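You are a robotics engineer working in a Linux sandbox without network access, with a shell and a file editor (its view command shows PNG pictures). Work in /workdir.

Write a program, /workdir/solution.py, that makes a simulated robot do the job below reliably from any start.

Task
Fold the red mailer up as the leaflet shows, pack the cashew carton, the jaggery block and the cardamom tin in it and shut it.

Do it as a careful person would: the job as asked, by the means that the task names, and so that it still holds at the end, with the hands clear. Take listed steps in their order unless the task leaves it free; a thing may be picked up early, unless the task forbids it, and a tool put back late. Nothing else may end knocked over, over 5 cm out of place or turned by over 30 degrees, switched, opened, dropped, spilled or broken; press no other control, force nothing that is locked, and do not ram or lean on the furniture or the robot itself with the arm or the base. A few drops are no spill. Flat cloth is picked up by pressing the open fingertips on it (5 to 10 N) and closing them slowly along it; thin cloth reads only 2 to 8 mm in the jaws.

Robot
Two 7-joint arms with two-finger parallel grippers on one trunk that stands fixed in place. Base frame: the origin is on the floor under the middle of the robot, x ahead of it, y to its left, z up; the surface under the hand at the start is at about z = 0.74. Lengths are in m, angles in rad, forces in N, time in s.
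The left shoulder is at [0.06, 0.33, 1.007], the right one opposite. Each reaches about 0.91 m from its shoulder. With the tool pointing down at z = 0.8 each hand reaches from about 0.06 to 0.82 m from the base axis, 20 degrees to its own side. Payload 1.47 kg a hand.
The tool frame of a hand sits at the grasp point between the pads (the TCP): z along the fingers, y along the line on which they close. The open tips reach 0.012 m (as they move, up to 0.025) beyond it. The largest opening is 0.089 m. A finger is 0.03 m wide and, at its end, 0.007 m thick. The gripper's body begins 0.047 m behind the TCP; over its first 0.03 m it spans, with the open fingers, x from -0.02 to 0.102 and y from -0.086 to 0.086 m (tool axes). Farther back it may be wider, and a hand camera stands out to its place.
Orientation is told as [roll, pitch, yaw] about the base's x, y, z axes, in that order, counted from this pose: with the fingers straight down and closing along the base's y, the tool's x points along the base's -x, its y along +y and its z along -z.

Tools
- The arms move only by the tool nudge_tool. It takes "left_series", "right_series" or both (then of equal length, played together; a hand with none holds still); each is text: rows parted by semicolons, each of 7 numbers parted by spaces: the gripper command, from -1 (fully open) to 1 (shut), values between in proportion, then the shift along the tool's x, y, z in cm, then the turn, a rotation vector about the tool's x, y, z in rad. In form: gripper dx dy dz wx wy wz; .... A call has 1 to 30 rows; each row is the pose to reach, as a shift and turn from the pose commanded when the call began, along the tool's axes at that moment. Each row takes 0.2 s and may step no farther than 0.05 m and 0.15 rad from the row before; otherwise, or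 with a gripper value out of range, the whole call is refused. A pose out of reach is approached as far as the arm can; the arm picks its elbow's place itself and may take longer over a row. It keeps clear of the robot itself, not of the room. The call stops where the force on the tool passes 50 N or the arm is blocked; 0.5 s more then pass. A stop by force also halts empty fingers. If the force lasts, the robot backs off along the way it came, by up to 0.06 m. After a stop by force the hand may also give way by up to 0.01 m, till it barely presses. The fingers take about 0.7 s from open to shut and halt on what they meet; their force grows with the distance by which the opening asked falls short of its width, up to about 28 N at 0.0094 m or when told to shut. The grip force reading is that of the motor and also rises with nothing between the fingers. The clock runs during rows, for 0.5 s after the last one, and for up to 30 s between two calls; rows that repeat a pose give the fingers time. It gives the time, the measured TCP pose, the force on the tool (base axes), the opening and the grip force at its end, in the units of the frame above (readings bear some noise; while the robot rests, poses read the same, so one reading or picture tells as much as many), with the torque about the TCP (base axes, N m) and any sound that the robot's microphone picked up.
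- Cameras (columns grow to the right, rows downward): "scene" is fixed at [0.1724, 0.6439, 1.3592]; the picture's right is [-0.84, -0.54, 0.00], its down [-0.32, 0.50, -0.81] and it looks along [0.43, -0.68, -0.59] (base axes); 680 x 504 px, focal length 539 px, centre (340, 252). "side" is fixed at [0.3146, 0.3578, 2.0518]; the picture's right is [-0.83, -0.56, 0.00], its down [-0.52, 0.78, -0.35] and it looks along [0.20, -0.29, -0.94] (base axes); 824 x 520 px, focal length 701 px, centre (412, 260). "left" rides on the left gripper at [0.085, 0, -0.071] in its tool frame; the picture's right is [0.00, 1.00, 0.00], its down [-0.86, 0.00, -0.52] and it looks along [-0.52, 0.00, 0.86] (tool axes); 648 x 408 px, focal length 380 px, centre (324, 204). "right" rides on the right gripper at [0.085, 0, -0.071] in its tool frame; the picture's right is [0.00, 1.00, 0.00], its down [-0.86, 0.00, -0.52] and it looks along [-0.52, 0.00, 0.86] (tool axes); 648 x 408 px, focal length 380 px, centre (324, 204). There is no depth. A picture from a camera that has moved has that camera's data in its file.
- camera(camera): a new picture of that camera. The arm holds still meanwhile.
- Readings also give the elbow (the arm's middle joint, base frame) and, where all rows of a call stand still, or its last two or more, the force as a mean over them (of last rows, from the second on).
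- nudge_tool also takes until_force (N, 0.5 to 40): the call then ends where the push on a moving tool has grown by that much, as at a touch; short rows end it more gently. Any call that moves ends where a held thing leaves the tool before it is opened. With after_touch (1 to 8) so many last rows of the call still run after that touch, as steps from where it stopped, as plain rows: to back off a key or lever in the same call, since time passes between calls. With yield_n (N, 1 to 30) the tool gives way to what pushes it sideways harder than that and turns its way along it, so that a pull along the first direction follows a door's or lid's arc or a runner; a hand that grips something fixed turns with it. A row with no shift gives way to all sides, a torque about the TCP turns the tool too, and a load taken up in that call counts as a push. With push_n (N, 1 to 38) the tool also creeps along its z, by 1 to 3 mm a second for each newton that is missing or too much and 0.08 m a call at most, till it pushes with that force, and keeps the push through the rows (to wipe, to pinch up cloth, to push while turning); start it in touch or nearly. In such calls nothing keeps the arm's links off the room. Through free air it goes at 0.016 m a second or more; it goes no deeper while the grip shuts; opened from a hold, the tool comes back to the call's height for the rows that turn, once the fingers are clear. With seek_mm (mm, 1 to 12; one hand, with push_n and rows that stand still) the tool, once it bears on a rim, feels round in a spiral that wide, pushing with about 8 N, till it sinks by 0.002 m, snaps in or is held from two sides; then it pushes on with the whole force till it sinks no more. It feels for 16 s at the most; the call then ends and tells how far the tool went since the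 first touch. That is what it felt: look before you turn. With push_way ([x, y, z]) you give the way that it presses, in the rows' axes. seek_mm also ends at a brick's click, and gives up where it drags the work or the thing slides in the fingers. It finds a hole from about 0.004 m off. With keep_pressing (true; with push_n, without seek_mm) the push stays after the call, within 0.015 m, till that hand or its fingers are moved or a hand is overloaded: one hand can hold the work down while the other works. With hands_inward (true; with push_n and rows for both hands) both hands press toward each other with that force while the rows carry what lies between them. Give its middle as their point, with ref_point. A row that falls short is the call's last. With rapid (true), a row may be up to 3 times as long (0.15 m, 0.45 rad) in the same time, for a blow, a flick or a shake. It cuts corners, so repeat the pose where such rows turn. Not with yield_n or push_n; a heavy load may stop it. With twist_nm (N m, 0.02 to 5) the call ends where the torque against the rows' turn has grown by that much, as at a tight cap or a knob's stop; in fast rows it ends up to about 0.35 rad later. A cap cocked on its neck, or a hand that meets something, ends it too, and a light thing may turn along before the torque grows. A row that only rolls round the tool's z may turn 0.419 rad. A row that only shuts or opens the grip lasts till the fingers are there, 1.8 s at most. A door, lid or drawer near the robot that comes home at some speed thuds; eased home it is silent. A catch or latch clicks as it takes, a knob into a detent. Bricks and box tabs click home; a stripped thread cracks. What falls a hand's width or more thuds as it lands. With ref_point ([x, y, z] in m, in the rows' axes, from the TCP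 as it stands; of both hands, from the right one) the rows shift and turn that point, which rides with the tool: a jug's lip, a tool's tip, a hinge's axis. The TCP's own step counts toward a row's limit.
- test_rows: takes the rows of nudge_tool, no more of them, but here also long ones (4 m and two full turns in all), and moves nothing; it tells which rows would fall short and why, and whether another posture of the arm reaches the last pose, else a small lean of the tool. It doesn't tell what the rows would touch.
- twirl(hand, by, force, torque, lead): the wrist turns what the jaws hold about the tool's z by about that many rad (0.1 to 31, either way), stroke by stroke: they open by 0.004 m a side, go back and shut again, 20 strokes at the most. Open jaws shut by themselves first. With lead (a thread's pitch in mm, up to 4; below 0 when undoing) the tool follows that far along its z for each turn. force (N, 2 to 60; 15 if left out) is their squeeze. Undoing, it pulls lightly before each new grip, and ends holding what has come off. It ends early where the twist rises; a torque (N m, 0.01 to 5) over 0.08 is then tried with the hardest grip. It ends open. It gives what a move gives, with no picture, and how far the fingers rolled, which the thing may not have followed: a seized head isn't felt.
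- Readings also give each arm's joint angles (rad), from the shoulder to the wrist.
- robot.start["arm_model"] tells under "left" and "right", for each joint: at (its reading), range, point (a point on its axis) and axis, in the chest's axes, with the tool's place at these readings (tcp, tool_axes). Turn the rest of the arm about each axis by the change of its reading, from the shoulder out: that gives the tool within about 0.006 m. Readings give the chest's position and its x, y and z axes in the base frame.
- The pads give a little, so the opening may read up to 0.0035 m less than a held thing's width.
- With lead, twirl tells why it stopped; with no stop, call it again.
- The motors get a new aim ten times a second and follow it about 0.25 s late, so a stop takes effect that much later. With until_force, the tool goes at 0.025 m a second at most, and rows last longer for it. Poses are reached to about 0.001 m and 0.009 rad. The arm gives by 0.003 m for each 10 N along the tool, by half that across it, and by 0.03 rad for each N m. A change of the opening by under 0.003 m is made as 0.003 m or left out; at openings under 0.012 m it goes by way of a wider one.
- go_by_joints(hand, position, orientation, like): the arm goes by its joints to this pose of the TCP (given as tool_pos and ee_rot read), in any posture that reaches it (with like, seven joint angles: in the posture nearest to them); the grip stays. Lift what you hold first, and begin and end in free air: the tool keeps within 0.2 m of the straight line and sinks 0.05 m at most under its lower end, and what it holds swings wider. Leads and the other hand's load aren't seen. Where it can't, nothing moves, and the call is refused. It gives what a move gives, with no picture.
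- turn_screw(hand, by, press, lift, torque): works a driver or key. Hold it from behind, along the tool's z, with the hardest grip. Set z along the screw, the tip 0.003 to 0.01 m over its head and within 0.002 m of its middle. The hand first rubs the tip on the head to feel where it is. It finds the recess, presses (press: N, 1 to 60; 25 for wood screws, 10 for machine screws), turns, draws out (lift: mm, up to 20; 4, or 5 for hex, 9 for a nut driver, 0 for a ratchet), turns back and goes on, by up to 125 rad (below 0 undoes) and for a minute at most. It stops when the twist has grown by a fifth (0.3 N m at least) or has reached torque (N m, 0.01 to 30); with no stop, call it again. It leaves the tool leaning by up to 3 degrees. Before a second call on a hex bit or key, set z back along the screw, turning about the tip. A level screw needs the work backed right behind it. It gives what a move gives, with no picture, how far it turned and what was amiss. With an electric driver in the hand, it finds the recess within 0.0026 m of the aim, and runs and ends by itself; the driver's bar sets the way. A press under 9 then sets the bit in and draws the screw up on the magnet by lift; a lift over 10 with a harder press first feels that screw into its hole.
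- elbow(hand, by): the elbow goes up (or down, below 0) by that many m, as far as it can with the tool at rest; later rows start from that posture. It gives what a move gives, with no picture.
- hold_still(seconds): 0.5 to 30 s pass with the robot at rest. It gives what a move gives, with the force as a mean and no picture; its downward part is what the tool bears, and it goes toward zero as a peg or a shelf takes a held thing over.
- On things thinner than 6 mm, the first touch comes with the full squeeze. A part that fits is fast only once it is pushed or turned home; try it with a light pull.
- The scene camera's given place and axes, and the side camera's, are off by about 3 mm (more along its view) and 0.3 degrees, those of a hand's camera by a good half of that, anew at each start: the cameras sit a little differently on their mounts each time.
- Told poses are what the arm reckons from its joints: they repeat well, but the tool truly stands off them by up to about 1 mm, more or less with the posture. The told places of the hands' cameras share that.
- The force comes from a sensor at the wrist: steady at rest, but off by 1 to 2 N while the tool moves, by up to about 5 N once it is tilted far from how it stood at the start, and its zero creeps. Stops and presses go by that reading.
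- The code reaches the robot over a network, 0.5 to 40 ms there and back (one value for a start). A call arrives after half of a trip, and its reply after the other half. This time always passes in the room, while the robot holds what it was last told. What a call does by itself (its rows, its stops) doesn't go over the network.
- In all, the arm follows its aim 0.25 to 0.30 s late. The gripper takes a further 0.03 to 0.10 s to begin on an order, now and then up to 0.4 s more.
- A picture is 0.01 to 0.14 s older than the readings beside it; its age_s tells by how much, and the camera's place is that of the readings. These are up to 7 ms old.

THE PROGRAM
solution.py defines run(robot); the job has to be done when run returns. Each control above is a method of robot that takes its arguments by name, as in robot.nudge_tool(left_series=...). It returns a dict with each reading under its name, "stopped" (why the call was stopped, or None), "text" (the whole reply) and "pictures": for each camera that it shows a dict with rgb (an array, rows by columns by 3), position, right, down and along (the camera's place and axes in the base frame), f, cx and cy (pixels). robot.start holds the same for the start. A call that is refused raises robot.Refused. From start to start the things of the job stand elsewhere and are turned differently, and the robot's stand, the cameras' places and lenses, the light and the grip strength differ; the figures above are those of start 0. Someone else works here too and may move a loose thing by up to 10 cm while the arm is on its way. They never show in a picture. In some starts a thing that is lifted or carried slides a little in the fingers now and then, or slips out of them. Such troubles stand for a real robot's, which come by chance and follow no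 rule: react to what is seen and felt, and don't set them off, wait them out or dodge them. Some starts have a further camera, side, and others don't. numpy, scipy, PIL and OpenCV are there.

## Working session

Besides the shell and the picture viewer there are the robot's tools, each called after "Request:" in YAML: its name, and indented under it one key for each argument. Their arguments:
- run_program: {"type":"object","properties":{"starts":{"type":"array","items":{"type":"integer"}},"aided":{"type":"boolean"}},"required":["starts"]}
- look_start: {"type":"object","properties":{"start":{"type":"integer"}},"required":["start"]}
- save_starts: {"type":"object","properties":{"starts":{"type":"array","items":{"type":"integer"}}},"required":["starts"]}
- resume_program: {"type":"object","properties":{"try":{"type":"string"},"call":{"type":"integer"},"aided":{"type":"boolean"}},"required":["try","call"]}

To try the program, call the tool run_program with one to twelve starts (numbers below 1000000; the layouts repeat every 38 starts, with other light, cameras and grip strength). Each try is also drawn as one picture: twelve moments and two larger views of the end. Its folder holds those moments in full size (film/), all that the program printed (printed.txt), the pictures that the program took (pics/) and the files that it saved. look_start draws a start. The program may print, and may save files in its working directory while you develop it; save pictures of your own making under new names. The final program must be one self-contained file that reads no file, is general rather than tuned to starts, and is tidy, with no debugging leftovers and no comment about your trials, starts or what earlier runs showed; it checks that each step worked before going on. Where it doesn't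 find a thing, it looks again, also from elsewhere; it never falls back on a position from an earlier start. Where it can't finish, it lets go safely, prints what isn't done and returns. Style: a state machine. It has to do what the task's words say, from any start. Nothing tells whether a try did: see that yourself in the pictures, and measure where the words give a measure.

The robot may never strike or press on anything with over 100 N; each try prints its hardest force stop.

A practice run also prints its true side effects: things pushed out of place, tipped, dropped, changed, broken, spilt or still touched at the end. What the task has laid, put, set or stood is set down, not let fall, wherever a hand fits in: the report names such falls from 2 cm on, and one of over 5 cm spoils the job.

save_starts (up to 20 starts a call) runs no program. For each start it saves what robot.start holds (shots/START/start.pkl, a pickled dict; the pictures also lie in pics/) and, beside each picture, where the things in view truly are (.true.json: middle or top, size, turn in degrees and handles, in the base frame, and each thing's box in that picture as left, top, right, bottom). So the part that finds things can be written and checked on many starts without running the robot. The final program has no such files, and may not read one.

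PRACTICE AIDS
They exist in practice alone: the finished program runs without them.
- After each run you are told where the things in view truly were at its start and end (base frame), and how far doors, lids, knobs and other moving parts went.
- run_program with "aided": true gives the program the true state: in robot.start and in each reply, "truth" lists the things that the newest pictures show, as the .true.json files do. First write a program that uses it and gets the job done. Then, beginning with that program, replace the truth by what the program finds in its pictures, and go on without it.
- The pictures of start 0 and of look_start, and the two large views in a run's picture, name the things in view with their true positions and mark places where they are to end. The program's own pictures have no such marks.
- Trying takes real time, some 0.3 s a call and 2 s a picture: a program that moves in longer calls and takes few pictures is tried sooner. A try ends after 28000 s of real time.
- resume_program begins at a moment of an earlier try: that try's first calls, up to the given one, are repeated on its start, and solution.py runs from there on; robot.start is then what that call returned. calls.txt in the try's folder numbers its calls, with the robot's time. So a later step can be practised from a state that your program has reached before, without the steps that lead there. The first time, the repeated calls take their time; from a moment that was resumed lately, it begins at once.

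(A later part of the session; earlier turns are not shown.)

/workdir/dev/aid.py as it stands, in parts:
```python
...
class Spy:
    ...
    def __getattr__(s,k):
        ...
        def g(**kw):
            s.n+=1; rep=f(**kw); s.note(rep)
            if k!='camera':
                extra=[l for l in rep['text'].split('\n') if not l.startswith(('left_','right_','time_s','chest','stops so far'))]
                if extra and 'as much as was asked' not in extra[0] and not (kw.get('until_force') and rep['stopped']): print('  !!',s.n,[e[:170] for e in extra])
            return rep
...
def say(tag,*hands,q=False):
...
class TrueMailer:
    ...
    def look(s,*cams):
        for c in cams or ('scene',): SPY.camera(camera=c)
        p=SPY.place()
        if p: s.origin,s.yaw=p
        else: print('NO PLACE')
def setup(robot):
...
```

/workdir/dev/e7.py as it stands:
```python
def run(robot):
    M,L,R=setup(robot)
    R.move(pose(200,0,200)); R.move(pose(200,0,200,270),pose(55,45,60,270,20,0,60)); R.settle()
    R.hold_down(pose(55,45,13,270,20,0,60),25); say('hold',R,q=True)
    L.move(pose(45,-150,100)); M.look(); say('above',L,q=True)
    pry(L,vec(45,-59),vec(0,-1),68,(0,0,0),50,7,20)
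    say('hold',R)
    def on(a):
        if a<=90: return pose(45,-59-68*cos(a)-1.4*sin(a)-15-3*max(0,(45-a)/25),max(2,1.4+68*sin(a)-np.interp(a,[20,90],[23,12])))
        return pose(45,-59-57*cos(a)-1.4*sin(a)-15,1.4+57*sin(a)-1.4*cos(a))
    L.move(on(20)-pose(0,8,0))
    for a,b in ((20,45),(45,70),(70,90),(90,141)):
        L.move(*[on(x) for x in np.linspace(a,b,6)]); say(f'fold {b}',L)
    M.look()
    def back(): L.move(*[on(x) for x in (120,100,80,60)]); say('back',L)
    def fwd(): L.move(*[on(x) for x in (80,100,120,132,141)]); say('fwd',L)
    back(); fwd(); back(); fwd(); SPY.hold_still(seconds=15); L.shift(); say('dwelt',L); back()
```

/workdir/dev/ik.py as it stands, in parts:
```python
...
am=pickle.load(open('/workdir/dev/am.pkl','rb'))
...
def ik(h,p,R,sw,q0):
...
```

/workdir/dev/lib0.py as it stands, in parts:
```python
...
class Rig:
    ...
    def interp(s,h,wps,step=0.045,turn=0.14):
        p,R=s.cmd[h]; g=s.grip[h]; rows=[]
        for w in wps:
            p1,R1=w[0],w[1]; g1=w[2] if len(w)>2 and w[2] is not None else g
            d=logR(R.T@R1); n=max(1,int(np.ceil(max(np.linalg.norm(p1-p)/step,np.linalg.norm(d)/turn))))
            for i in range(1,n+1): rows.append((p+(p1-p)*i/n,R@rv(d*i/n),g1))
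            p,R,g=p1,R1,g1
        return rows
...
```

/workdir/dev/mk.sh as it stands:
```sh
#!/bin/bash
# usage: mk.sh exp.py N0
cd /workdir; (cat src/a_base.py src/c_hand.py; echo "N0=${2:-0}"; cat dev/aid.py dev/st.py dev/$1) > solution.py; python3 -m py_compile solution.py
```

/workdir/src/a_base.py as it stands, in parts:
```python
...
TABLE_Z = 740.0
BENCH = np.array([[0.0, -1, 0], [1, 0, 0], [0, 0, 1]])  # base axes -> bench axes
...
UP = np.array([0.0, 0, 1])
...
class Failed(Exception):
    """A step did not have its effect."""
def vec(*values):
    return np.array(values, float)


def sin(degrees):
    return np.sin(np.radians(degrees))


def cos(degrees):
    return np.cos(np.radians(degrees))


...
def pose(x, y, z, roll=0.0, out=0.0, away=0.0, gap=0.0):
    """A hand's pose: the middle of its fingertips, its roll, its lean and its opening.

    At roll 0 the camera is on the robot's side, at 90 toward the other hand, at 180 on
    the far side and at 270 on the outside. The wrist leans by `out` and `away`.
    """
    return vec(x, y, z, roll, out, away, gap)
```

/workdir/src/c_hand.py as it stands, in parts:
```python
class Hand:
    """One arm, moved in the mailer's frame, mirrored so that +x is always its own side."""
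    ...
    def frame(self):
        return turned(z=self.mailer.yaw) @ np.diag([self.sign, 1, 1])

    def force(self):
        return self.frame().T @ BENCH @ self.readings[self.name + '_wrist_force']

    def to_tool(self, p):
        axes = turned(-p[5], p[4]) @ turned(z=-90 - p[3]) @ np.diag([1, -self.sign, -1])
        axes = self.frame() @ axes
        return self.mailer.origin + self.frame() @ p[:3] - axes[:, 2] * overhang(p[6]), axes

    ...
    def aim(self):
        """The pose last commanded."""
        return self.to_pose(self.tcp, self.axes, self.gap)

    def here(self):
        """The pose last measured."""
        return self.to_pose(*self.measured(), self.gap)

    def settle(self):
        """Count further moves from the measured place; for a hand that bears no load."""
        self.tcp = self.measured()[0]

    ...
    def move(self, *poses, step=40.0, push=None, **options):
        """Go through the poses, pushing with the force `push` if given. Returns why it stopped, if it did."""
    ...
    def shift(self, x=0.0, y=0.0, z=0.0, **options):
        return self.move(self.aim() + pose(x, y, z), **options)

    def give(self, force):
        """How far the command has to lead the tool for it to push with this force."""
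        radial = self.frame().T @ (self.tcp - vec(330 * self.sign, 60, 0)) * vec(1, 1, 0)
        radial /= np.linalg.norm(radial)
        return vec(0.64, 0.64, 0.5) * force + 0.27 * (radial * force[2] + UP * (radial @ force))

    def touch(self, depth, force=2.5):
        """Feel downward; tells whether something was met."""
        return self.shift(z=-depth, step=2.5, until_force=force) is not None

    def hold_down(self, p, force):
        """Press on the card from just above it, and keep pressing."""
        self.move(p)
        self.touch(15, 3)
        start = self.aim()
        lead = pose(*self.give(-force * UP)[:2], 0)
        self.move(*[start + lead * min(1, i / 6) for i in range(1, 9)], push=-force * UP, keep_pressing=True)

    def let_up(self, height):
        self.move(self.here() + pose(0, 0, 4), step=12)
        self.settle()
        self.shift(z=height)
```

Request:
run_program:
  starts: [36]
  aided: true

```text
start 36: the program ran to its end; ended at 100 s after 56 calls; force stops 0; side effects: parcel is still touched; parcel back is still touched; picture: runs/014_start36/film.png
truly, at the start (base frame, m): red mailer middle [0.502, 0.13, 0.741], turned -91.0 degrees; cashew carton middle [0.606, -0.249, 0.758], turned 29.0 degrees; red mailer inside top [0.506, 0.13, 0.743], turned -91.0 degrees; jaggery block middle [0.657, -0.329, 0.758], turned 36.0 degrees; cardamom tin middle [0.556, -0.168, 0.758], turned 32.0 degrees; red mailer front wall middle [0.409, 0.132, 0.741], turned to 0.0 degrees (shut 90.0, open 0.0); red mailer right front ear middle [0.409, 0.015, 0.741], turned to -0.0 degrees (shut 90.0, open 0.0); red mailer left front ear middle [0.412, 0.248, 0.741], turned to -0.0 degrees (shut 90.0, open 0.0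); red mailer right inner wall middle [0.499, -0.071, 0.741], turned to 0.0 degrees (shut 90.0, open 0.0); red mailer right outer wall middle [0.5, 0.003, 0.741], turned to -0.0 degrees (shut 90.0, open 0.0); red mailer left outer wall middle [0.503, 0.258, 0.741], turned to -0.0 degrees (shut 90.0, open 0.0); goods board middle [0.606, -0.249, 0.744], turned 32.0 degrees; red mailer right wall top middle [0.5, -0.034, 0.741], turned to 0.0 degrees (shut 90.0, open 0.0); red mailer left wall top middle [0.504, 0.295, 0.741], turned to 0.0 degrees (shut 90.0, open 0.0); red mailer back wall middle [0.595, 0.129, 0.741], turned to -0.0 degrees (shut 90.0, open 0.0); red mailer left inner wall middle [0.504, 0.332, 0.741], turned to 0.0 degrees (shut 90.0, open 0.0)
truly, at the end (base frame, m): red mailer middle [0.507, 0.132, 0.741], turned -93.0 degrees; cashew carton middle [0.606, -0.249, 0.758], turned 29.0 degrees; red mailer inside top [0.51, 0.131, 0.743], turned -93.0 degrees; jaggery block middle [0.657, -0.329, 0.758], turned 36.0 degrees; cardamom tin middle [0.556, -0.168, 0.758], turned 32.0 degrees; red mailer right back ear middle [0.592, 0.011, 0.742], turned to 0.0 degrees (shut 90.0, open 0.0); red mailer right outer wall middle [0.5, 0.004, 0.741], turned to 0.0 degrees (shut 90.0, open 0.0); red mailer front wall middle [0.414, 0.137, 0.742], turned to -0.0 degrees (shut 90.0, open 0.0); red mailer back wall middle [0.6, 0.127, 0.741], turned to -0.0 degrees (shut 90.0, open 0.0); red mailer left front ear middle [0.421, 0.253, 0.742], turned to -0.0 degrees (shut 90.0, open 0.0); red mailer right wall top middle [0.498, -0.033, 0.742], turned to -0.0 degrees (shut 90.0, open 0.0); red mailer right inner wall middle [0.496, -0.07, 0.742], turned to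 -0.0 degrees (shut 90.0, open 0.0); red mailer right front ear middle [0.409, 0.02, 0.741], turned to 0.0 degrees (shut 90.0, open 0.0); red mailer right lid wing middle [0.685, 0.014, 0.742], turned to 0.0 degrees (shut 90.0, open 0.0); red mailer left outer wall middle [0.513, 0.259, 0.742], turned to -0.0 degrees (shut 90.0, open 0.0); red mailer lid middle [0.691, 0.122, 0.741], turned to 0.0 degrees (shut 90.0, open 0.0)
truly, parts that move: red mailer front wall turns from 90 (shut) to 0 (open) degrees: 0 at the start, 0 to 0 on the way, -0 at the end; red mailer right front ear turns from 90 (shut) to 0 (open) degrees: -0 at the start, -0 to -0 on the way, 0 at the end; red mailer left front ear turns from 90 (shut) to 0 (open) degrees: -0 at the start, -0 to -0 on the way, -0 at the end; red mailer right inner wall turns from 90 (shut) to 0 (open) degrees: 0 at the start, 0 to 0 on the way, -0 at the end; red mailer right outer wall turns from 90 (shut) to 0 (open) degrees: -0 at the start, -0 to -0 on the way, 0 at the end; red mailer left outer wall turns from 90 (shut) to 0 (open) degrees: -0 at the start, -0 to -0 on the way, -0 at the end; red mailer right wall top turns from 90 (shut) to 0 (open) degrees: 0 at the start, 0 to 0 on the way, -0 at the end; red mailer left wall top turns from 90 (shut) to 0 (open) degrees: 0 at the start, 0 to 0 on the way, 0 at the end
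  !! 34 ["left joints allow a turn about the tool's z of: [0.349, -6.283]"]
[34] edge l[45.2 -137.7 0.2] F[0.4 -9.1 4.4] m[-1 3]-2
  !! 35 ["left joints allow a turn about the tool's z of: [0.175, -5.76]"]
[35] pried l[45.2 -77.9 47.5] F[0.3 0.7 0.2] m[-1 3]-2
  !! 36 ["left joints allow a turn about the tool's z of: [0.349, -5.76]"]
[36] free l[45. -116.5 47.] F[0.3 0.2 -0.3] m[-1 3]-2
  !! 37 ["left joints allow a turn about the tool's z of: [0.349, -5.585]"]
  !! 38 ["left joints allow a turn about the tool's z of: [0.349, -5.585]"]
[39] table l[44.9 -149.4 0.] F[0.2 0.1 0.1] m[-1 3]-2
  !! 40 ["left joints allow a turn about the tool's z of: [0.349, -5.76]"]
  !! 41 ["left joints allow a turn about the tool's z of: [0.349, -6.283]"]
[41] edge l[44.8 -136.8 0.1] F[-0.4 -7.7 3.1] m[-1 3]-2
  !! 42 ["left joints allow a turn about the tool's z of: [0.175, -5.76]"]
[42] pried l[44.8 -77.5 47.] F[0.5 0.3 -0.2] m[-1 5]-3
  !! 43 ["left joints allow a turn about the tool's z of: [0.349, -5.76]"]
[43] free l[44.6 -115.3 47.7] F[0.2 0.1 0.] m[-1 5]-3
[43] hold r[56. 45.7 7.9] F[-1.9 0.7 23.6] w62.3 m[-1 5]-3
  !! 44 ["left joints allow a turn about the tool's z of: [0.349, -5.585]"]
  !! 45 ["left joints allow a turn about the tool's z of: [0.349, -5.76]"]
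[45] fold 45 l[45.2 -123.4 29.9] F[0.5 0.3 0.] m[-1 5]-3
  !! 46 ["left joints allow a turn about the tool's z of: [0.349, -5.76]"]
[46] fold 70 l[45.5 -98.9 49.4] F[0.3 -0. -0.1] m[-1 5]-3
  !! 47 ["left joints allow a turn about the tool's z of: [0.175, -5.76]"]
[47] fold 90 l[44.9 -75.4 56.9] F[0. 0.4 -0.1] m[-1 5]-3
  !! 48 ["left joints allow a turn about the tool's z of: [0.175, -6.109]"]
[48] fold 141 l[45.2 -30.9 37.7] F[-0. -0.1 0.1] m[-1 5]-3
  !! 50 ["left joints allow a turn about the tool's z of: [0.175, -5.76]"]
[50] back l[44.7 -110.3 43.6] F[0.3 -0. 0.] m[0 0]+0
  !! 51 ["left joints allow a turn about the tool's z of: [0.175, -5.934]"]
[51] fwd l[45.9 -31.3 37.9] F[0.3 0.4 0.] m[0 0]+0
  !! 52 ["left joints allow a turn about the tool's z of: [0.175, -5.76]"]
[52] back l[45.7 -110.4 43.2] F[0.3 -0.2 0.2] m[0 0]+0
  !! 53 ["left joints allow a turn about the tool's z of: [0.175, -5.934]"]
[53] fwd l[45.3 -31. 38.] F[0.3 0.7 0.1] m[0 0]+0
  !! 55 ["left joints allow a turn about the tool's z of: [0.175, -5.934]"]
[55] dwelt l[45.2 -31.1 37.8] F[0.2 0.4 -0.1] m[0 0]+0
  !! 56 ["left joints allow a turn about the tool's z of: [0.175, -5.76]"]
[56] back l[45.1 -110.6 43.1] F[0.3 -0. 0.5] m[0 0]+0
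```

```bash
cd /workdir && sed -i "s/('left_','right_','time_s','chest','stops so far')/('left_','right_','left joints allow','right joints allow','time_s','chest','stops so far')/" dev/aid.py; grep -v 'joints allow' runs/014_start36/printed.txt | head -22; cat runs/010_start36/printed.txt | cut -c1-140; sed -n '/^def run/,$p' runs/010_start36/solution.py
```

```text
[6] hold r[54.9 43.9 8.1] F[-2.3 -0.7 24.5] w61.9 q[1.5 1.2 -1.3 1.7 1.6 1.3 1.4] m[0 0]+0
[8] above l[44.7 -150.5 100.6] F[0.1 0.3 0.] q[1. -0.4 -0.5 2.7 -0.2 0.8 -2.5] m[0 0]+0
[11] table l[45.1 -149.1 -0.1] F[0.2 0.2 -0.1] m[0 0]-0
[13] edge l[45.8 -141.4 0.] F[0.6 -8.4 4.3] m[0 0]-0
[14] pried l[45.1 -129.5 23.5] F[-0.1 0.4 0.] m[0 1]-1
[15] free l[44.7 -147.4 23.8] F[0.1 -0. -0.1] m[0 1]-1
[18] table l[45.2 -149.1 0.] F[0.2 0.2 0.3] m[0 1]-1
[20] edge l[45.8 -139.8 0.1] F[0.5 -9. 4.3] m[0 1]-1
[21] pried l[44.8 -80.5 47.1] F[0.3 -0. 0.] m[-1 2]-1
[22] free l[44.7 -118.7 47.7] F[0.5 0.4 -0.1] m[0 2]-1
[25] table l[45.5 -149. 0.2] F[0.5 0.3 0.2] m[0 2]-1
[27] edge l[45.5 -139. 0.] F[-0.8 -7.5 3.] m[0 2]-1
[28] pried l[44.7 -78.4 47.3] F[-0.1 0.1 -0.1] m[-1 3]-2
[29] free l[45. -116.7 47.4] F[0.2 -0. -0.1] m[-1 3]-2
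[32] table l[45.5 -148.6 0.1] F[0.3 -0.1 -0.1] m[-1 3]-2
[34] edge l[45.2 -137.7 0.2] F[0.4 -9.1 4.4] m[-1 3]-2
[35] pried l[45.2 -77.9 47.5] F[0.3 0.7 0.2] m[-1 3]-2
[36] free l[45. -116.5 47.] F[0.3 0.2 -0.3] m[-1 3]-2
[39] table l[44.9 -149.4 0.] F[0.2 0.1 0.1] m[-1 3]-2
[41] edge l[44.8 -136.8 0.1] F[-0.4 -7.7 3.1] m[-1 3]-2
[42] pried l[44.8 -77.5 47.] F[0.5 0.3 -0.2] m[-1 5]-3
[43] free l[44.6 -115.3 47.7] F[0.2 0.1 0.] m[-1 5]-3
frame [502.  130.4 740. ] -90.6 5
[6] hold l[20.2 34.2 4.4] F[-1. -7.7 34.9] r[30.1 -139.2 3.5] F[0.3 0.9 0.3] m[0 0 1] y-0 t0
[10] lift l[20.3 34.4 4.5] F[-1. -7.3 34.8] r[29.9 -105.3 47.7] F[-0. 0.9 0.1] m[0 0 1] y-0 t0 F=5
[11] released l[20.2 34.4 4.5] F[-1.1 -7.2 34.5] r[30.1 -134.1 47.8] F[-0. 0.6 0. ] m[0 0 1] y-0 t0 F=5
def run(robot):
    g=MR(robot); g.frame()
    RL=ori(180,135,12); RR=ori(0)
    g.joints('left',*g.P((-70,0,120),RL)[:2]); g.joints('right',*g.P((60,-140,120),RR)[:2])
    g.both([g.P((20,35,10),RL,0)],[g.P((30,-138,4),RR)])
    g.hold('left',(20,35,6),RL,n=35); g.ang('hold'); g.pic('scene')
    g.move('right',g.P((30,-138,-3),RR),step=0.001,until_force=2)
    z=g.tip('right')[2]-0.3
    g.move('right',g.P((30,-130,z),RR),step=0.004)
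    way=list(map(float,RR.T@V(0,1,0)))
    g.move('right',*[g.P((30,-62-68*np.cos(t),z+68*np.sin(t)),RR) for t in np.radians([0,0,0,2,5,8,12,16,20,24,28,32,36,40,44])],push_n=8,push_way=way); g.ang('lift')
    g.move('right',g.rel('right',(0,-30,0))); g.ang('released')
    if g.A('F')<10: return
    RL=ori(180,180,20)
    g.move('left',g.rel('left',(0,0,15)),g.P((-65,40,15),RL)); g.frame(); g.hold('left',(-65,40,8),RL,n=25); g.pic('scene')
    R2=ori(0,-90,35)
    g.move('right',g.P((55,-145,5),R2))
    def on(a,r,R): return g.P((55,-59-r*np.cos(np.radians(a))-1.4*np.sin(np.radians(a)),1.4+r*np.sin(np.radians(a))-1.4*np.cos(np.radians(a))),R,off=(0,-6,0))
    g.move('right',g.P((55,-125,5),R2)); g.ang('under')
    prev=15
    for top in (70,90,105,120,135,150):
        g.move('right',*[on(a,58,R2) for a in np.linspace(prev,top,8)]); g.ang(f'fold {top}',('right',))
        prev=max(15,top-50)
        g.move('right',*[on(a,58,R2) for a in np.linspace(top,prev,4)]); g.ang(f'back',('right',))
    g.last=robot.hold_still(seconds=10); g.note(g.last); g.ang('later'); g.pic('scene')
```

```bash
cd /workdir && cat > dev/st.py <<'E'
def pry(hand,hinge,way,radius,look,top,force,need):
    """hinge: point on the crease; way: direction of the flat panel; look: roll, out, away"""
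    def at(r,z): return pose(*(hinge+way*r),z,*look)
    for attempt in range(3):
        hand.move(at(radius+24,12)); hand.settle(); hand.move(at(radius+22,5))
        hand.touch(12,2); say('table',hand)
        start=hand.aim()+pose(0,0,0.5)
        hand.move(start-pose(*way*5,0),step=5)
        hand.move(*[hand.aim()]*4,push=-force*vec(*way,0),keep_pressing=True); say('edge',hand)
        a0=0 if attempt==0 else 4; a1=top if attempt else need
        for b0,b1 in ((a0,10),(10,16),(16,a1)):
            start=hand.aim()
            hand.move(*[start+pose(*way*radius*(cos(a)-cos(b0)),radius*(sin(a)-sin(b0))) for a in np.linspace(b0,b1,int((b1-b0)/2.2)+1)],push=-force*vec(*way,0),keep_pressing=True)
            say('pried',hand); ok=hand.force()[:2]@way>0.25*force
            if not ok: break
        hand.shift(*way*(18+radius*(1-cos(a1)))); hand.settle(); say('free',hand)
        if ok and attempt: return True
        if ok: force=7
E
python3 - <<'E'
s=open('dev/e7.py').read()
s=s.replace("R.hold_down(pose(55,45,13,270,20,0,60),25)","R.hold_down(pose(45,45,13,270,20,0,60),35)").replace("L.move(pose(45,-150,100))","L.move(pose(-45,-150,100))").replace("    pry(L,vec(45,-59),vec(0,-1),68,(0,0,0),50,7,20)","    if not pry(L,vec(-45,-59),vec(0,-1),68,(0,0,0),50,11,28): return").replace("L.move(on(20)-pose(0,8,0))","L.move(pose(45,-155,45),on(20)-pose(0,8,0))")
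open('dev/e7.py','w').write(s)
E
dev/mk.sh e7.py
```

```text
(no output)
```

Request:
run_program:
  starts: [36]
  aided: true

```text
start 36: the program ran to its end; ended at 73 s after 39 calls; force stops 0; side effects: parcel is still touched; parcel back is still touched; parcel front is still touched; picture: runs/015_start36/film.png
truly, at the start (base frame, m): red mailer middle [0.502, 0.13, 0.741], turned -91.0 degrees; cashew carton middle [0.606, -0.249, 0.758], turned 29.0 degrees; red mailer inside top [0.506, 0.13, 0.743], turned -91.0 degrees; jaggery block middle [0.657, -0.329, 0.758], turned 36.0 degrees; cardamom tin middle [0.556, -0.168, 0.758], turned 32.0 degrees; red mailer front wall middle [0.409, 0.132, 0.741], turned to 0.0 degrees (shut 90.0, open 0.0); red mailer right front ear middle [0.409, 0.015, 0.741], turned to -0.0 degrees (shut 90.0, open 0.0); red mailer left front ear middle [0.412, 0.248, 0.741], turned to -0.0 degrees (shut 90.0, open 0.0); red mailer right inner wall middle [0.499, -0.071, 0.741], turned to 0.0 degrees (shut 90.0, open 0.0); red mailer right outer wall middle [0.5, 0.003, 0.741], turned to -0.0 degrees (shut 90.0, open 0.0); red mailer left outer wall middle [0.503, 0.258, 0.741], turned to -0.0 degrees (shut 90.0, open 0.0); goods board middle [0.606, -0.249, 0.744], turned 32.0 degrees; red mailer right wall top middle [0.5, -0.034, 0.741], turned to 0.0 degrees (shut 90.0, open 0.0); red mailer left wall top middle [0.504, 0.295, 0.741], turned to 0.0 degrees (shut 90.0, open 0.0); red mailer back wall middle [0.595, 0.129, 0.741], turned to -0.0 degrees (shut 90.0, open 0.0); red mailer left inner wall middle [0.504, 0.332, 0.741], turned to 0.0 degrees (shut 90.0, open 0.0)
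truly, at the end (base frame, m): red mailer middle [0.502, 0.13, 0.741], turned -91.0 degrees; cashew carton middle [0.606, -0.249, 0.758], turned 29.0 degrees; red mailer inside top [0.506, 0.13, 0.743], turned -91.0 degrees; jaggery block middle [0.657, -0.329, 0.758], turned 36.0 degrees; cardamom tin middle [0.556, -0.168, 0.758], turned 32.0 degrees; red mailer back wall middle [0.596, 0.129, 0.741], turned to -0.0 degrees (shut 90.0, open 0.0); red mailer right back ear middle [0.593, 0.013, 0.742], turned to 0.0 degrees (shut 90.0, open 0.0); red mailer right outer wall middle [0.501, 0.003, 0.741], turned to 0.0 degrees (shut 90.0, open 0.0); red mailer front wall middle [0.469, 0.13, 0.763], turned to 139.5 degrees (shut 90.0, open 0.0); red mailer right front ear middle [0.464, 0.015, 0.766], turned to -10.4 degrees (shut 90.0, open 0.0); red mailer left front ear middle [0.467, 0.246, 0.766], turned to -10.4 degrees (shut 90.0, open 0.0); red mailer right wall top middle [0.5, -0.035, 0.742], turned to -0.0 degrees (shut 90.0, open 0.0); red mailer left outer wall middle [0.504, 0.257, 0.742], turned to -0.0 degrees (shut 90.0, open 0.0); red mailer lid middle [0.687, 0.128, 0.741], turned to 0.0 degrees (shut 90.0, open 0.0); red mailer right lid wing middle [0.686, 0.02, 0.742], turned to 0.0 degrees (shut 90.0, open 0.0); red mailer right inner wall middle [0.5, -0.072, 0.742], turned to -0.0 degrees (shut 90.0, open 0.0)
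truly, parts that move: red mailer front wall turns from 90 (shut) to 0 (open) degrees: 0 at the start, 0 to 140.3 on the way, 139.5 at the end; red mailer right front ear turns from 90 (shut) to 0 (open) degrees: -0 at the start, -10.8 to -0 on the way, -10.4 at the end; red mailer left front ear turns from 90 (shut) to 0 (open) degrees: -0 at the start, -10.8 to -0 on the way, -10.4 at the end; red mailer right inner wall turns from 90 (shut) to 0 (open) degrees: 0 at the start, 0 to 0 on the way, -0 at the end; red mailer right outer wall turns from 90 (shut) to 0 (open) degrees: -0 at the start, -0 to -0 on the way, 0 at the end; red mailer left outer wall turns from 90 (shut) to 0 (open) degrees: -0 at the start, -0 to -0 on the way, -0 at the end; red mailer right wall top turns from 90 (shut) to 0 (open) degrees: 0 at the start, 0 to 0 on the way, -0 at the end; red mailer left wall top turns from 90 (shut) to 0 (open) degrees: 0 at the start, 0 to 0 on the way, -0 at the end
[6] hold r[44.4 43.9 7.8] F[-5. -1.2 33.9] w63.3 q[1.5 1.2 -1.2 1.7 1.6 1.2 1.4] m[0 0]+0
  !! 7 ['left hand out of reach, approached as far as the arm can: row 4 (row 4: the arm would meet the other arm; short by 0.012 m and 0.0 rad)']
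[8] above l[-29.1 -143.5 184.8] F[-0.1 0.1 -0.4] w29.6 q[1.1 -0.3 -0.4 2.4 -0.1 1.1 -2.4] m[0 0]+0
[11] table l[-44.9 -148.8 0.1] F[0. 0.3 0.1] m[0 0]+0
[13] edge l[-45.1 -141.6 0.6] F[-0.5 -11.7 4.8] m[0 0]+0
[14] pried l[-45.1 -141.2 9.5] F[-2. -11.3 -0.7] m[0 0]+0 F=8
[15] pried l[-45. -139.8 16.4] F[-2. -10.6 -1.2] m[0 0]+0 F=14
[16] pried l[-44.7 -128.5 31.8] F[0.1 0.2 0.2] m[0 0]+0 F=4
  !! 17 ['left hand out of reach, approached as far as the arm can: row 1 (row 1: the arm would meet the other arm; short by 0.007 m and 0.0 rad)']
[17] free l[-44.6 -148.4 32.5] F[0. 0.2 0.1] m[0 0]+0
[20] table l[-44.6 -149.3 0.1] F[0.2 0.4 0.1] m[0 0]+0
[22] edge l[-45.3 -141.8 0.1] F[-1.3 -10.3 2.7] m[0 0]+0
[23] pried l[-45.2 -140.9 5.8] F[-2. -10.1 0.2] m[0 0]+0 F=8
[24] pried l[-45.1 -139.8 11.9] F[-1.9 -11.7 0.5] m[0 0]+0 F=14
[25] pried l[-45.2 -118.9 47.3] F[-0.7 -6.4 2.] m[0 0]+0 F=49
  !! 26 ['left hand out of reach, approached as far as the arm can: row 2 (row 2: the arm would meet the other arm; short by 0.009 m and 0.0 rad)']
[26] free l[-45.5 -148.3 48.] F[0.1 0.3 0.1] m[0 0]+0 F=20
[26] hold r[44.6 44. 7.7] F[-4.5 -0.5 33.6] w63.3 m[0 0]+0
[28] fold 45 l[45.6 -126.3 29.3] F[0.3 -6.3 1.8] m[0 0]+0 F=40
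[29] fold 70 l[45.4 -99.8 49.6] F[-0.5 -3.8 1.2] m[0 0]-0 F=68
[30] fold 90 l[45.3 -76.3 55.8] F[-0.3 -2.5 -0.8] m[0 0]-0 F=89
[31] fold 141 l[45.6 -32.4 38.8] F[0.2 -6.1 5.2] m[0 0]-0 F=139 lfe=-8 rfe=-8
[33] back l[45.7 -109.1 42.8] F[0.4 -0. 0.] m[0 0]+0
[34] fwd l[46.6 -31.3 38.1] F[2.1 -6.2 5.9] m[0 0]+0 lfe=-10 rfe=-10
[35] back l[45.1 -108. 42.7] F[0.3 -0.1 0.1] m[0 0]+0
[36] fwd l[45.7 -31.7 38.] F[1.3 -5.7 5.3] m[0 0]+0
[38] dwelt l[45.6 -31.4 37.9] F[1.2 -5.2 5.] m[0 0]-0
[39] back l[45.1 -108.8 42.5] F[0.3 -0.2 0.1] m[0 0]-0
```

```bash
cd /workdir && ls runs/015_start36/film runs/015_start36/pics; python3 -c "
import cv2; print(cv2.imread('runs/015_start36/film.png').shape, cv2.imread('runs/015_start36/film/11_73s.png').shape)"
```

```text
runs/015_start36/film:
00_0s.png
01_6s.png
02_12s.png
03_17s.png
04_22s.png
05_28s.png
06_39s.png
07_45s.png
08_49s.png
09_55s.png
10_71s.png
11_73s.png

runs/015_start36/pics:
000_left.json
000_left.png
000_right.json
000_right.png
000_scene.json
000_scene.png
000_side.json
000_side.png
010_scene.json
010_scene.png
039_scene.json
039_scene.png
(1000, 1280, 3) (400, 640, 3)
```

View /workdir/runs/015_start36/film.png

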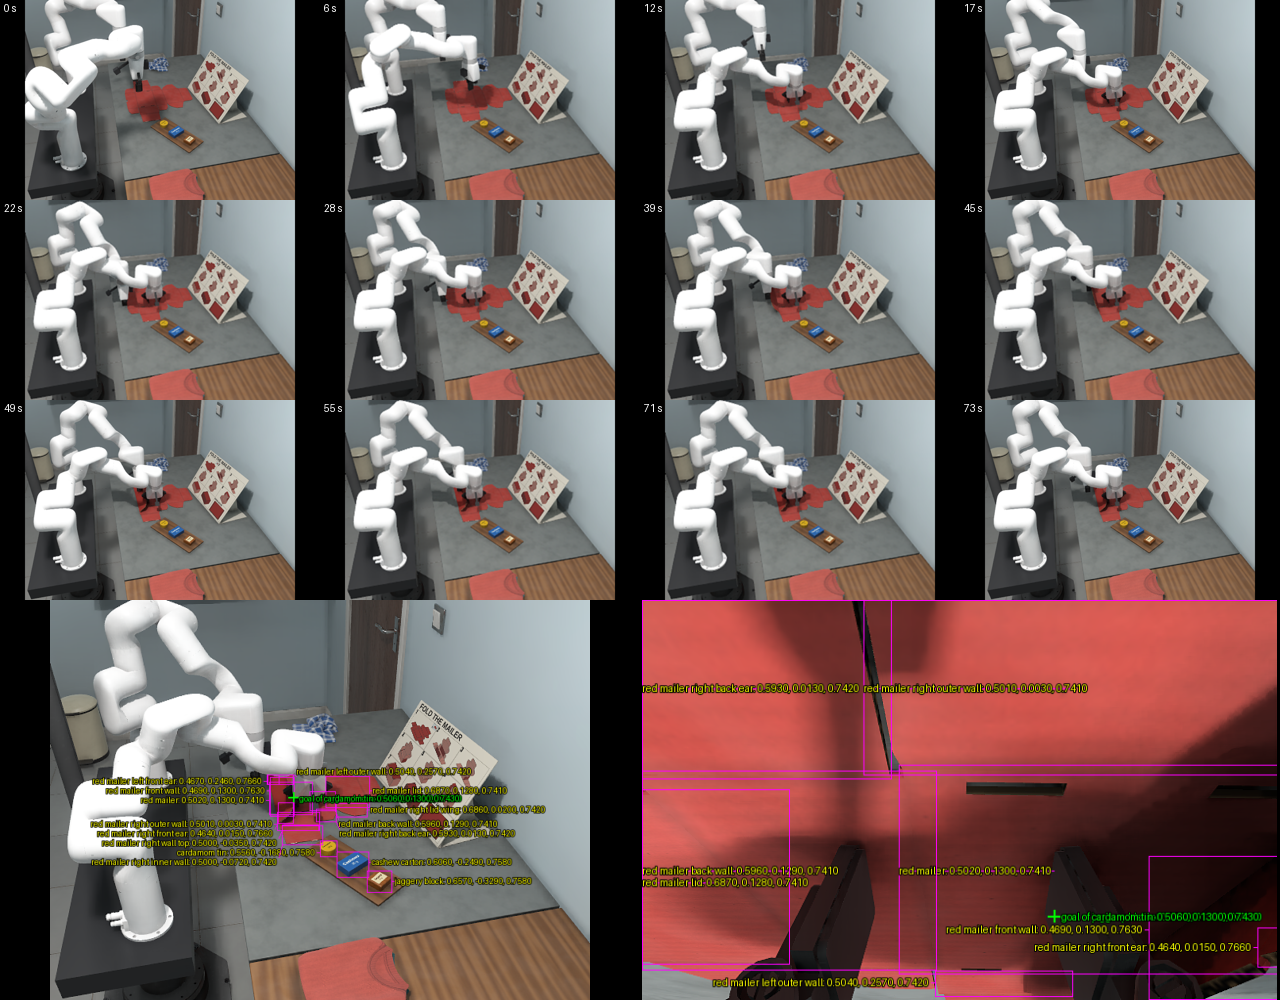

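```bash
cd /workdir && cat > dev/e8.py <<'E'
def run(robot):
    M,L,R=setup(robot); M.look()
    R.gap=60; R.tcp=R.tcp-R.frame()@R.give(R.force())
    R.let_up(0); R.shift(y=15); say('released',R); SPY.hold_still(seconds=5); say('later',R)
    L.move(pose(45,-110,120),pose(150,100,120),pose(110,265,40,0,0,-4)); say('far',L,q=True)
    R.move(pose(55,5,30,270,25,0,45)); M.look(); R.settle()
    R.hold_down(pose(55,5,14,270,25,0,45),32); say('hold',R,q=True)
    L.move(pose(95,265,7,0,0,-4)); L.touch(12,2); say('table',L)
    L.shift(x=-6,z=0.5)
    N=4.5
    L.move(*[L.aim()]*4,push=vec(-N,0,0),keep_pressing=True); say('edge',L,R)
    r=200
    for b0,b1 in ((0,4),(4,10),(10,20),(20,35),(35,50),(50,70)):
        start=L.aim()
        L.move(*[start+pose(0,r*(cos(a)-cos(b0)),r*(sin(a)-sin(b0))) for a in np.linspace(b0,b1,6)],push=vec(-N,0,0),keep_pressing=True)
        say(f'pried {b1}',L)
        if L.force()[0]<1.5: break
    M.look()
    L.shift(x=25); L.settle(); say('free',L,R)
E
dev/mk.sh e8.py 39
```

```text
(no output)
```

Request:
resume_program:
  try: "015_start36"
  call: 39
  aided: true

```text
start 36: the program ran to its end; ended at 104 s after 21 calls; force stops 0; side effects: parcel is still touched; picture: runs/016_start36/film.png
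truly, at the start (base frame, m): red mailer middle [0.502, 0.13, 0.741], turned -91.0 degrees; cashew carton middle [0.606, -0.249, 0.758], turned 29.0 degrees; red mailer inside top [0.506, 0.13, 0.743], turned -91.0 degrees; jaggery block middle [0.657, -0.329, 0.758], turned 36.0 degrees; cardamom tin middle [0.556, -0.168, 0.758], turned 32.0 degrees; red mailer front wall middle [0.409, 0.132, 0.741], turned to 0.0 degrees (shut 90.0, open 0.0); red mailer right front ear middle [0.409, 0.015, 0.741], turned to -0.0 degrees (shut 90.0, open 0.0); red mailer left front ear middle [0.412, 0.248, 0.741], turned to -0.0 degrees (shut 90.0, open 0.0); red mailer right inner wall middle [0.499, -0.071, 0.741], turned to 0.0 degrees (shut 90.0, open 0.0); red mailer right outer wall middle [0.5, 0.003, 0.741], turned to -0.0 degrees (shut 90.0, open 0.0); red mailer left outer wall middle [0.503, 0.258, 0.741], turned to -0.0 degrees (shut 90.0, open 0.0); goods board middle [0.606, -0.249, 0.744], turned 32.0 degrees; red mailer right wall top middle [0.5, -0.034, 0.741], turned to 0.0 degrees (shut 90.0, open 0.0); red mailer left wall top middle [0.504, 0.295, 0.741], turned to 0.0 degrees (shut 90.0, open 0.0); red mailer back wall middle [0.595, 0.129, 0.741], turned to -0.0 degrees (shut 90.0, open 0.0); red mailer left inner wall middle [0.504, 0.332, 0.741], turned to 0.0 degrees (shut 90.0, open 0.0)
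truly, at the end (base frame, m): red mailer middle [0.509, 0.131, 0.741], turned -91.0 degrees; cashew carton middle [0.606, -0.249, 0.758], turned 29.0 degrees; red mailer inside top [0.513, 0.131, 0.743], turned -91.0 degrees; jaggery block middle [0.657, -0.329, 0.758], turned 36.0 degrees; cardamom tin middle [0.556, -0.168, 0.758], turned 32.0 degrees; red mailer right outer wall middle [0.506, 0.003, 0.742], turned to 0.0 degrees (shut 90.0, open 0.0); red mailer right front ear middle [0.442, 0.016, 0.774], turned to -0.7 degrees (shut 90.0, open 0.0); red mailer front wall middle [0.444, 0.132, 0.775], turned to 81.2 degrees (shut 90.0, open 0.0); red mailer right wall top middle [0.505, -0.034, 0.742], turned to -0.0 degrees (shut 90.0, open 0.0); red mailer right back ear middle [0.598, 0.012, 0.742], turned to 0.0 degrees (shut 90.0, open 0.0); red mailer left lid wing middle [0.696, 0.234, 0.742], turned to -0.0 degrees (shut 90.0, open 0.0); red mailer back wall middle [0.602, 0.129, 0.742], turned to 0.3 degrees (shut 90.0, open 0.0); red mailer right inner wall middle [0.504, -0.071, 0.742], turned to -0.0 degrees (shut 90.0, open 0.0); red mailer tuck flap middle [0.781, 0.125, 0.742], turned to 0.4 degrees (shut 90.0, open 0.0); red mailer lid middle [0.693, 0.127, 0.742], turned to -0.5 degrees (shut 90.0, open 0.0); red mailer left back ear middle [0.603, 0.245, 0.742], turned to 0.0 degrees (shut 90.0, open 0.0)
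truly, parts that move: red mailer front wall turns from 90 (shut) to 0 (open) degrees: 0 at the start, 0 to 140.3 on the way, 81.2 at the end; red mailer right front ear turns from 90 (shut) to 0 (open) degrees: -0 at the start, -10.8 to -0 on the way, -0.7 at the end; red mailer left front ear turns from 90 (shut) to 0 (open) degrees: -0 at the start, -10.8 to -0 on the way, -0.7 at the end; red mailer right inner wall turns from 90 (shut) to 0 (open) degrees: 0 at the start, 0 to 0 on the way, -0 at the end; red mailer right outer wall turns from 90 (shut) to 0 (open) degrees: -0 at the start, -0 to -0 on the way, 0 at the end; red mailer left outer wall turns from 90 (shut) to 0 (open) degrees: -0 at the start, -0 to -0 on the way, 0 at the end; red mailer right wall top turns from 90 (shut) to 0 (open) degrees: 0 at the start, 0 to 0 on the way, -0 at the end; red mailer left wall top turns from 90 (shut) to 0 (open) degrees: 0 at the start, 0 to 0 on the way, -0 at the end
[43] released r[40. 59.3 8.5] F[1.6 -3.5 9.] w60.8 m[-2 7]+1 F=83
[44] later r[40. 59.3 8.5] F[1.6 -3.5 9.] w60.8 m[-2 7]+1
[45] far l[112.1 264. 39.2] F[0.2 -0.1 0.] q[0.1 1. 0. 1. -0. 1.1 -3.] m[-2 7]+1
  !! 46 ['stopped in row 2 (right hand): the held thing left the tool; the commanded pose is now the measured one']
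[51] hold r[54.8 4. 9.6] F[-4. -2.1 31.6] w47.1 q[1.6 1.1 -1.2 1.9 1.7 1.2 1.3] m[0 0]+0 F=81
[53] table l[97.7 265.6 1.1] F[0.3 0.6 1.7] m[0 0]+0
[55] edge l[84.7 264.8 1.1] F[0.6 -0. 1.1] r[54.8 4. 9.5] F[-3.9 -2.1 31.5] w47.1 m[0 0]+0
[56] pried 4 l[81.9 264.9 12.7] F[3.4 0.8 -0.5] m[0 1]-0 B=2
[57] pried 10 l[80.3 261.9 34.1] F[2.8 1.9 -0.7] m[0 1]-1 B=7 L=5
[58] pried 20 l[73.4 252.6 69.] F[0.2 0.5 0.1] m[1 2]-1 B=0 L=-0
[60] free l[104.3 249.7 68.5] F[0.4 0.2 -0.1] r[54.6 3.6 9.3] F[-3.5 -1.5 31.2] w47.7 m[0 0]+0
```

```bash
cd /workdir && cat > dev/ik2.py <<'E'
import sys; sys.path.insert(0,'/workdir/dev')
from ik import *
exec(open('/workdir/src/a_base.py').read()+open('/workdir/src/c_hand.py').read())
class Ml: pass
def check(h,poses,places=((480,50),(500,130),(505,250)),sws=(0,25,50)):
    for p in poses:
        s=f'{h[0]} {p}'
        for x,y in places:
            m=Ml(); m.origin=vec(-y,x,0); m.yaw=0
            H=Hand.__new__(Hand); H.sign=1 if h=='right' else -1; H.mailer=m
            t,A=H.to_tool(pose(*p)); P=BENCH.T@(t+TABLE_Z*UP)/1000; R=BENCH.T@A
            s+=f'\n    y{y}:'
            for sw in sws:
                q,e=ik(h,P,R,sw,[-0.6,0.5,1.0,1.8,-0.3,1.0,0]); c=-2.5+np.radians(p[3]); q[6]=(q[6]-c+np.pi)%(2*np.pi)-np.pi+c
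                s+=f' [{q[3]:.1f} {q[4]:.1f} {q[5]:.1f} {q[6]:.1f}]'+('' if e<1e-3 else f'!{e:.2f}')
        print(s)
if __name__=='__main__':
    print(am['left']['range'])
    check('left',[(65,268,20,0,45),(65,70,215,0,45),(65,-98,150,0,45),(65,268,20,180,45),(65,-98,150,180,45),(125,85,20,0,55),(55,30,20,0,55),(125,-85,20,0,55),(55,-30,20,0,55),(55,-30,20,180,55),(70,0,30,0,0,-8)])
    check('right',[(125,85,20,0,55),(55,30,20,0,55),(125,-85,20,0,55),(70,0,30,0,0,-8),(150,-30,8,270,35),(150,-30,8,0,45)])
E
python3 dev/ik2.py
```

```text
[[-3.05433, 3.05433], [-2.02458, 2.05949], [-3.05433, 3.05433], [-0.05236, 3.15905], [-3.05433, 3.05433], [-1.65806, 3.10669], [-3.05433, 3.05433]]
l (65, 268, 20, 0, 45)
    y50: [1.0 0.9 1.1 -3.5] [1.0 0.4 1.0 -3.4] [1.1 -0.1 1.0 -3.1]
    y130: [0.7 0.8 1.3 -3.5] [0.8 0.4 1.2 -3.4] [0.8 -0.1 1.2 -3.2]
    y250: [0.4 2.2 1.9 -3.6]!0.19 [0.5 -3.1 2.0 -3.4]!0.08 [0.4 -3.3 1.9 -3.4]!0.02
l (65, 70, 215, 0, 45)
    y50: [2.0 0.9 1.1 -3.5] [2.1 0.5 0.9 -3.2] [2.1 -0.1 0.8 -2.8]
    y130: [1.9 0.8 1.2 -3.6] [2.0 0.4 1.0 -3.3] [2.0 -0.1 1.0 -3.0]
    y250: [1.8 0.7 1.4 -3.7] [1.8 0.4 1.2 -3.5] [1.8 -0.0 1.2 -3.2]
l (65, -98, 150, 0, 45)
    y50: [2.7 1.1 0.9 -3.7] [2.7 0.6 0.6 -3.4] [2.7 -0.2 0.5 -2.8]
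    y130: [2.6 0.9 1.1 -3.8] [2.6 0.5 0.8 -3.5] [2.7 -0.1 0.7 -3.0]
    y250: [2.4 0.7 1.3 -4.0] [2.5 0.4 1.1 -3.7] [2.5 -0.1 1.0 -3.3]
l (65, 268, 20, 180, 45)
    y50: [1.0 0.9 1.1 -0.4] [1.0 0.4 1.0 -0.2] [1.1 -0.1 1.0 0.0]
    y130: [0.7 0.8 1.3 -0.4] [0.8 0.4 1.2 -0.2] [0.8 -0.1 1.2 -0.1]
    y250: [0.2 2.8 1.8 -0.3]!0.16 [0.4 -4.6 1.7 -0.5]!0.18 [0.4 -4.1 1.8 -0.5]!0.26
l (65, -98, 150, 180, 45)
    y50: [2.7 1.1 0.9 -0.5] [2.7 0.6 0.6 -0.2] [2.7 -0.2 0.5 0.3]
    y130: [2.6 0.9 1.1 -0.7] [2.6 0.5 0.8 -0.4] [2.7 -0.1 0.7 0.1]
    y250: [2.4 0.7 1.3 -0.8] [2.5 0.4 1.1 -0.5] [2.5 -0.1 1.0 -0.1]
l (125, 85, 20, 0, 55)
    y50: [2.0 1.2 1.1 -4.1] [2.0 0.8 0.8 -3.9] [2.1 0.1 0.6 -3.5]
    y130: [1.8 1.0 1.2 -4.1] [1.9 0.6 0.9 -3.8] [1.9 0.1 0.8 -3.5]
    y250: [1.6 0.9 1.4 -4.1] [1.6 0.5 1.2 -3.8] [1.6 -0.0 1.1 -3.5]
l (55, 30, 20, 0, 55)
    y50: [2.2 1.3 1.0 -4.1] [2.2 1.0 0.6 -4.0] [2.3 0.3 0.4 -3.5]
    y130: [2.1 1.2 1.1 -4.1] [2.1 0.8 0.8 -3.9] [2.2 0.1 0.6 -3.5]
    y250: [2.0 1.0 1.2 -4.1] [2.0 0.6 1.0 -3.9] [2.0 0.0 0.9 -3.5]
l (125, -85, 20, 0, 55)
    y50: [2.6 1.3 1.0 -4.3] [2.6 0.9 0.7 -4.1] [2.7 0.2 0.4 -3.6]
    y130: [2.4 1.1 1.1 -4.3] [2.5 0.7 0.8 -4.1] [2.5 -0.0 0.6 -3.6]
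    y250: [2.2 0.8 1.3 -4.3] [2.3 0.4 1.0 -4.0] [2.3 -0.1 1.0 -3.6]
l (55, -30, 20, 0, 55)
    y50: [2.4 1.4 1.0 -4.2] [2.0 -2.3 -0.7 -1.0] [2.5 0.4 0.3 -3.6]
    y130: [2.3 1.2 1.1 -4.2] [2.3 0.8 0.7 -4.0] [2.4 0.1 0.5 -3.5]
    y250: [2.2 0.9 1.2 -4.2] [2.2 0.6 0.9 -4.0] [2.2 -0.0 0.8 -3.6]
l (55, -30, 20, 180, 55)
    y50: [2.4 1.4 1.0 -1.1] [2.4 1.1 0.6 -1.0] [2.5 0.4 0.3 -0.5]
    y130: [2.3 1.2 1.1 -1.1] [2.3 0.8 0.7 -0.9] [2.4 0.1 0.5 -0.4]
    y250: [2.2 0.9 1.2 -1.1] [2.2 0.6 0.9 -0.8] [2.2 -0.0 0.8 -0.4]
l (70, 0, 30, 0, 0, -8)
    y50: [2.4 -0.2 0.4 -2.5] [2.3 -0.9 0.6 -2.0] [2.3 -1.3 1.0 -1.8]
    y130: [2.4 -0.1 0.4 -2.8] [2.4 -0.9 0.6 -2.2] [2.3 -1.3 1.0 -2.0]
    y250: [2.5 -0.0 0.4 -3.1] [2.4 -0.9 0.6 -2.5] [2.4 -1.3 0.9 -2.3]
r (125, 85, 20, 0, 55)
    y50: [2.0 1.3 1.0 -4.0] [2.0 0.9 0.7 -3.9] [2.1 0.2 0.4 -3.4]
    y130: [1.8 1.4 0.9 -3.9] [1.8 1.0 0.6 -3.8] [1.9 0.3 0.4 -3.4]
    y250: [1.6 1.5 0.8 -3.8] [1.6 1.1 0.5 -3.7] [1.7 0.3 0.3 -3.2]
r (55, 30, 20, 0, 55)
    y50: [2.1 1.5 0.9 -4.1] [1.6 -2.2 -0.7 -0.8] [2.2 0.5 0.2 -3.5]
    y130: [1.9 1.6 0.8 -4.0] [1.4 -2.2 -0.7 -0.6] [2.0 0.5 0.2 -3.5]
    y250: [0.9 -1.9 -0.9 -0.4] [0.9 -2.4 -0.7 -0.2] [1.7 0.4 0.1 -3.2]
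r (125, -85, 20, 0, 55)
    y50: [2.3 -1.7 -1.0 -1.5] [2.3 -2.0 -0.6 -1.3] [2.1 -2.9 -0.4 -0.5]
    y130: [2.2 -1.5 -0.9 -1.4] [2.2 -1.8 -0.6 -1.3] [2.0 -2.7 -0.3 -0.5]
    y250: [2.0 -1.3 -0.9 -1.2] [2.0 -1.5 -0.5 -1.3] [1.8 -2.6 -0.2 -0.3]
r (70, 0, 30, 0, 0, -8)
    y50: [2.1 -0.2 0.5 -2.3] [2.1 -0.8 0.7 -1.9] [2.1 -1.2 1.0 -1.7]
    y130: [1.9 -0.2 0.6 -2.3] [1.8 -0.8 0.8 -1.9] [1.8 -1.2 1.1 -1.7]
    y250: [1.3 -0.1 0.9 -2.2] [1.3 -0.7 1.0 -1.9] [1.3 -1.1 1.2 -1.8]
r (150, -30, 8, 270, 35)
    y50: [2.4 1.2 0.6 0.8] [2.5 0.6 0.3 1.2] [2.4 -0.8 0.3 2.3]
    y130: [2.2 1.3 0.6 0.9] [2.3 0.6 0.2 1.4] [2.3 -0.9 0.3 2.5]
    y250: [2.0 1.2 0.5 1.2] [2.1 0.5 0.2 1.7] [2.0 -1.0 0.3 2.7]
r (150, -30, 8, 0, 45)
    y50: [2.4 1.4 0.8 -4.1] [2.4 1.0 0.4 -3.9] [2.5 -0.3 0.2 -3.0]
    y130: [2.2 1.5 0.7 -4.0] [2.3 1.1 0.3 -3.9] [2.4 -0.4 0.1 -2.7]
    y250: [2.0 1.6 0.6 -3.9] [2.0 1.2 0.2 -3.7] [2.1 -0.7 0.1 -2.3]
```

```bash
cd /workdir && python3 - <<'E'
s=open('src/c_hand.py').read()
i=s.index("    def let_up")
s=s[:i]+'''    def let_up(self, height):
        target = self.here() + pose(0, 0, height)
        self.move(self.here(), self.here() + pose(0, 0, 16), step=10)
        self.settle()
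        self.move(target)
'''
open('src/c_hand.py','w').write(s)
E
cat > dev/st.py <<'E'
class Flap:
    """A panel as one hand folds it: by its far edge, `radius` from the crease at `hinge`."""
    def __init__(s,hand,hinge,way,radius,face,look):
        s.hand,s.hinge,s.way,s.radius,s.face,s.look=hand,vec(*hinge,0),vec(*way,0),radius,face,look
    def at(s,along,z): return pose(*(s.hinge+s.way*(along+s.face[0])+UP*z),*s.look)
    def on(s,a):
        depth=np.interp(a,[20,90],[22,11]); slack=np.interp(a,[20,45],[3,0])
        r=s.radius-(depth if a>90 else 0)
        return s.at(r*cos(a)+1.4*sin(a)+slack,max(2,1.4+r*sin(a)-(depth if a<=90 else 1.4*cos(a))-s.face[1]))
    def swing(s,a0,a1): s.hand.move(*[s.on(a) for a in np.linspace(a0,a1,int(abs(a1-a0)/6)+2)])
    def pry(s,force,a0,a1,split=()):
        hand=s.hand; push=dict(push=-force*s.way,keep_pressing=True)
        hand.move(s.at(s.radius+9,12)); hand.settle(); hand.move(s.at(s.radius+7,5))
        hand.touch(10,2)
        hand.move(hand.aim()+pose(*-s.way*5+UP*0.5),step=5)
        hand.move(*[hand.aim()]*5,**push); say('edge',hand)
        aa=[a0,*split,a1]
        for b0,b1 in zip(aa,aa[1:]):
            start=hand.aim()
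            hand.move(*[start+pose(*s.radius*(s.way*(cos(a)-cos(b0))+UP*(sin(a)-sin(b0)))) for a in np.linspace(b0,b1,int((b1-b0)/2.2)+2)],**push)
            say(f'pried {b1}',hand); ok=hand.force()@s.way>0.35*force
            if not ok: break
        hand.shift(*s.way*(20+s.radius*(1-cos(a1)))); hand.settle(); say('free')
        return ok
def front(M,L,R):
    L.move(pose(110,-120,200))
    R.move(pose(150,20,150,90,15),pose(60,58,50,90,28,0,60)); R.settle()
    R.hold_down(pose(60,58,15,90,28,0,60),35); say('hold',R,q=True)
    L.move(pose(-45,-150,60)); M.look(); say('above',L,q=True)
    f=Flap(L,(-50,-59),(0,-1),68,(15,0),(0,0,0))
    f.pry(11,0,20)
    if not f.pry(9,4,50): raise Failed('front')
    f=Flap(L,(55,-59),(0,-1),68,(15,0),(0,0,0))
    L.move(f.at(76,45),f.at(76,3)); f.swing(20,139); say('folded',L); f.swing(139,60); say('back',L)
    L.move(pose(110,-120,130)); R.let_up(30); say('up',R)
def back(M,L,R):
    R.move(pose(20,10,40,90,22,0,30)); R.settle(); R.hold_down(pose(20,10,14,90,22,0,30),28); say('hold',R,q=True)
    L.move(pose(200,60,160),pose(200,100,160,290),pose(106,250,50,290)); M.look(); say('above',L,q=True)
    f=Flap(L,(108,59),(0,1),167,(6.5,0),(290,0,0))
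    f.pry(6.5,0,20,(7,13))
    if not f.pry(4.5,2,38,(12,25)): raise Failed('back')
    f=Flap(L,(106,59),(0,1),169,(11.5,8),(278,8,0))
    L.move(f.at(178,40)); f.swing(15,45); say('45',L); f.swing(45,75); say('75',L); f.swing(75,22); say('back',L)
    R.let_up(20); R.move(pose(152,-5,40,90,40,0,0),pose(152,-5,25,180,45,0,0)); M.look(); R.settle(); R.hold_down(pose(150,-15,13,180,45),20); say('hold',R,q=True)
    f.swing(22,90); say('90',L); f.swing(90,130); say('130',L); f.swing(130,142); say('142',L); M.look(); f.swing(142,60); say('back',L)
E
cat > dev/e8.py <<'E'
def run(robot):
    M,L,R=setup(robot)
    front(M,L,R); back(M,L,R)
E
dev/mk.sh e8.py
```

```text
(no output)
```

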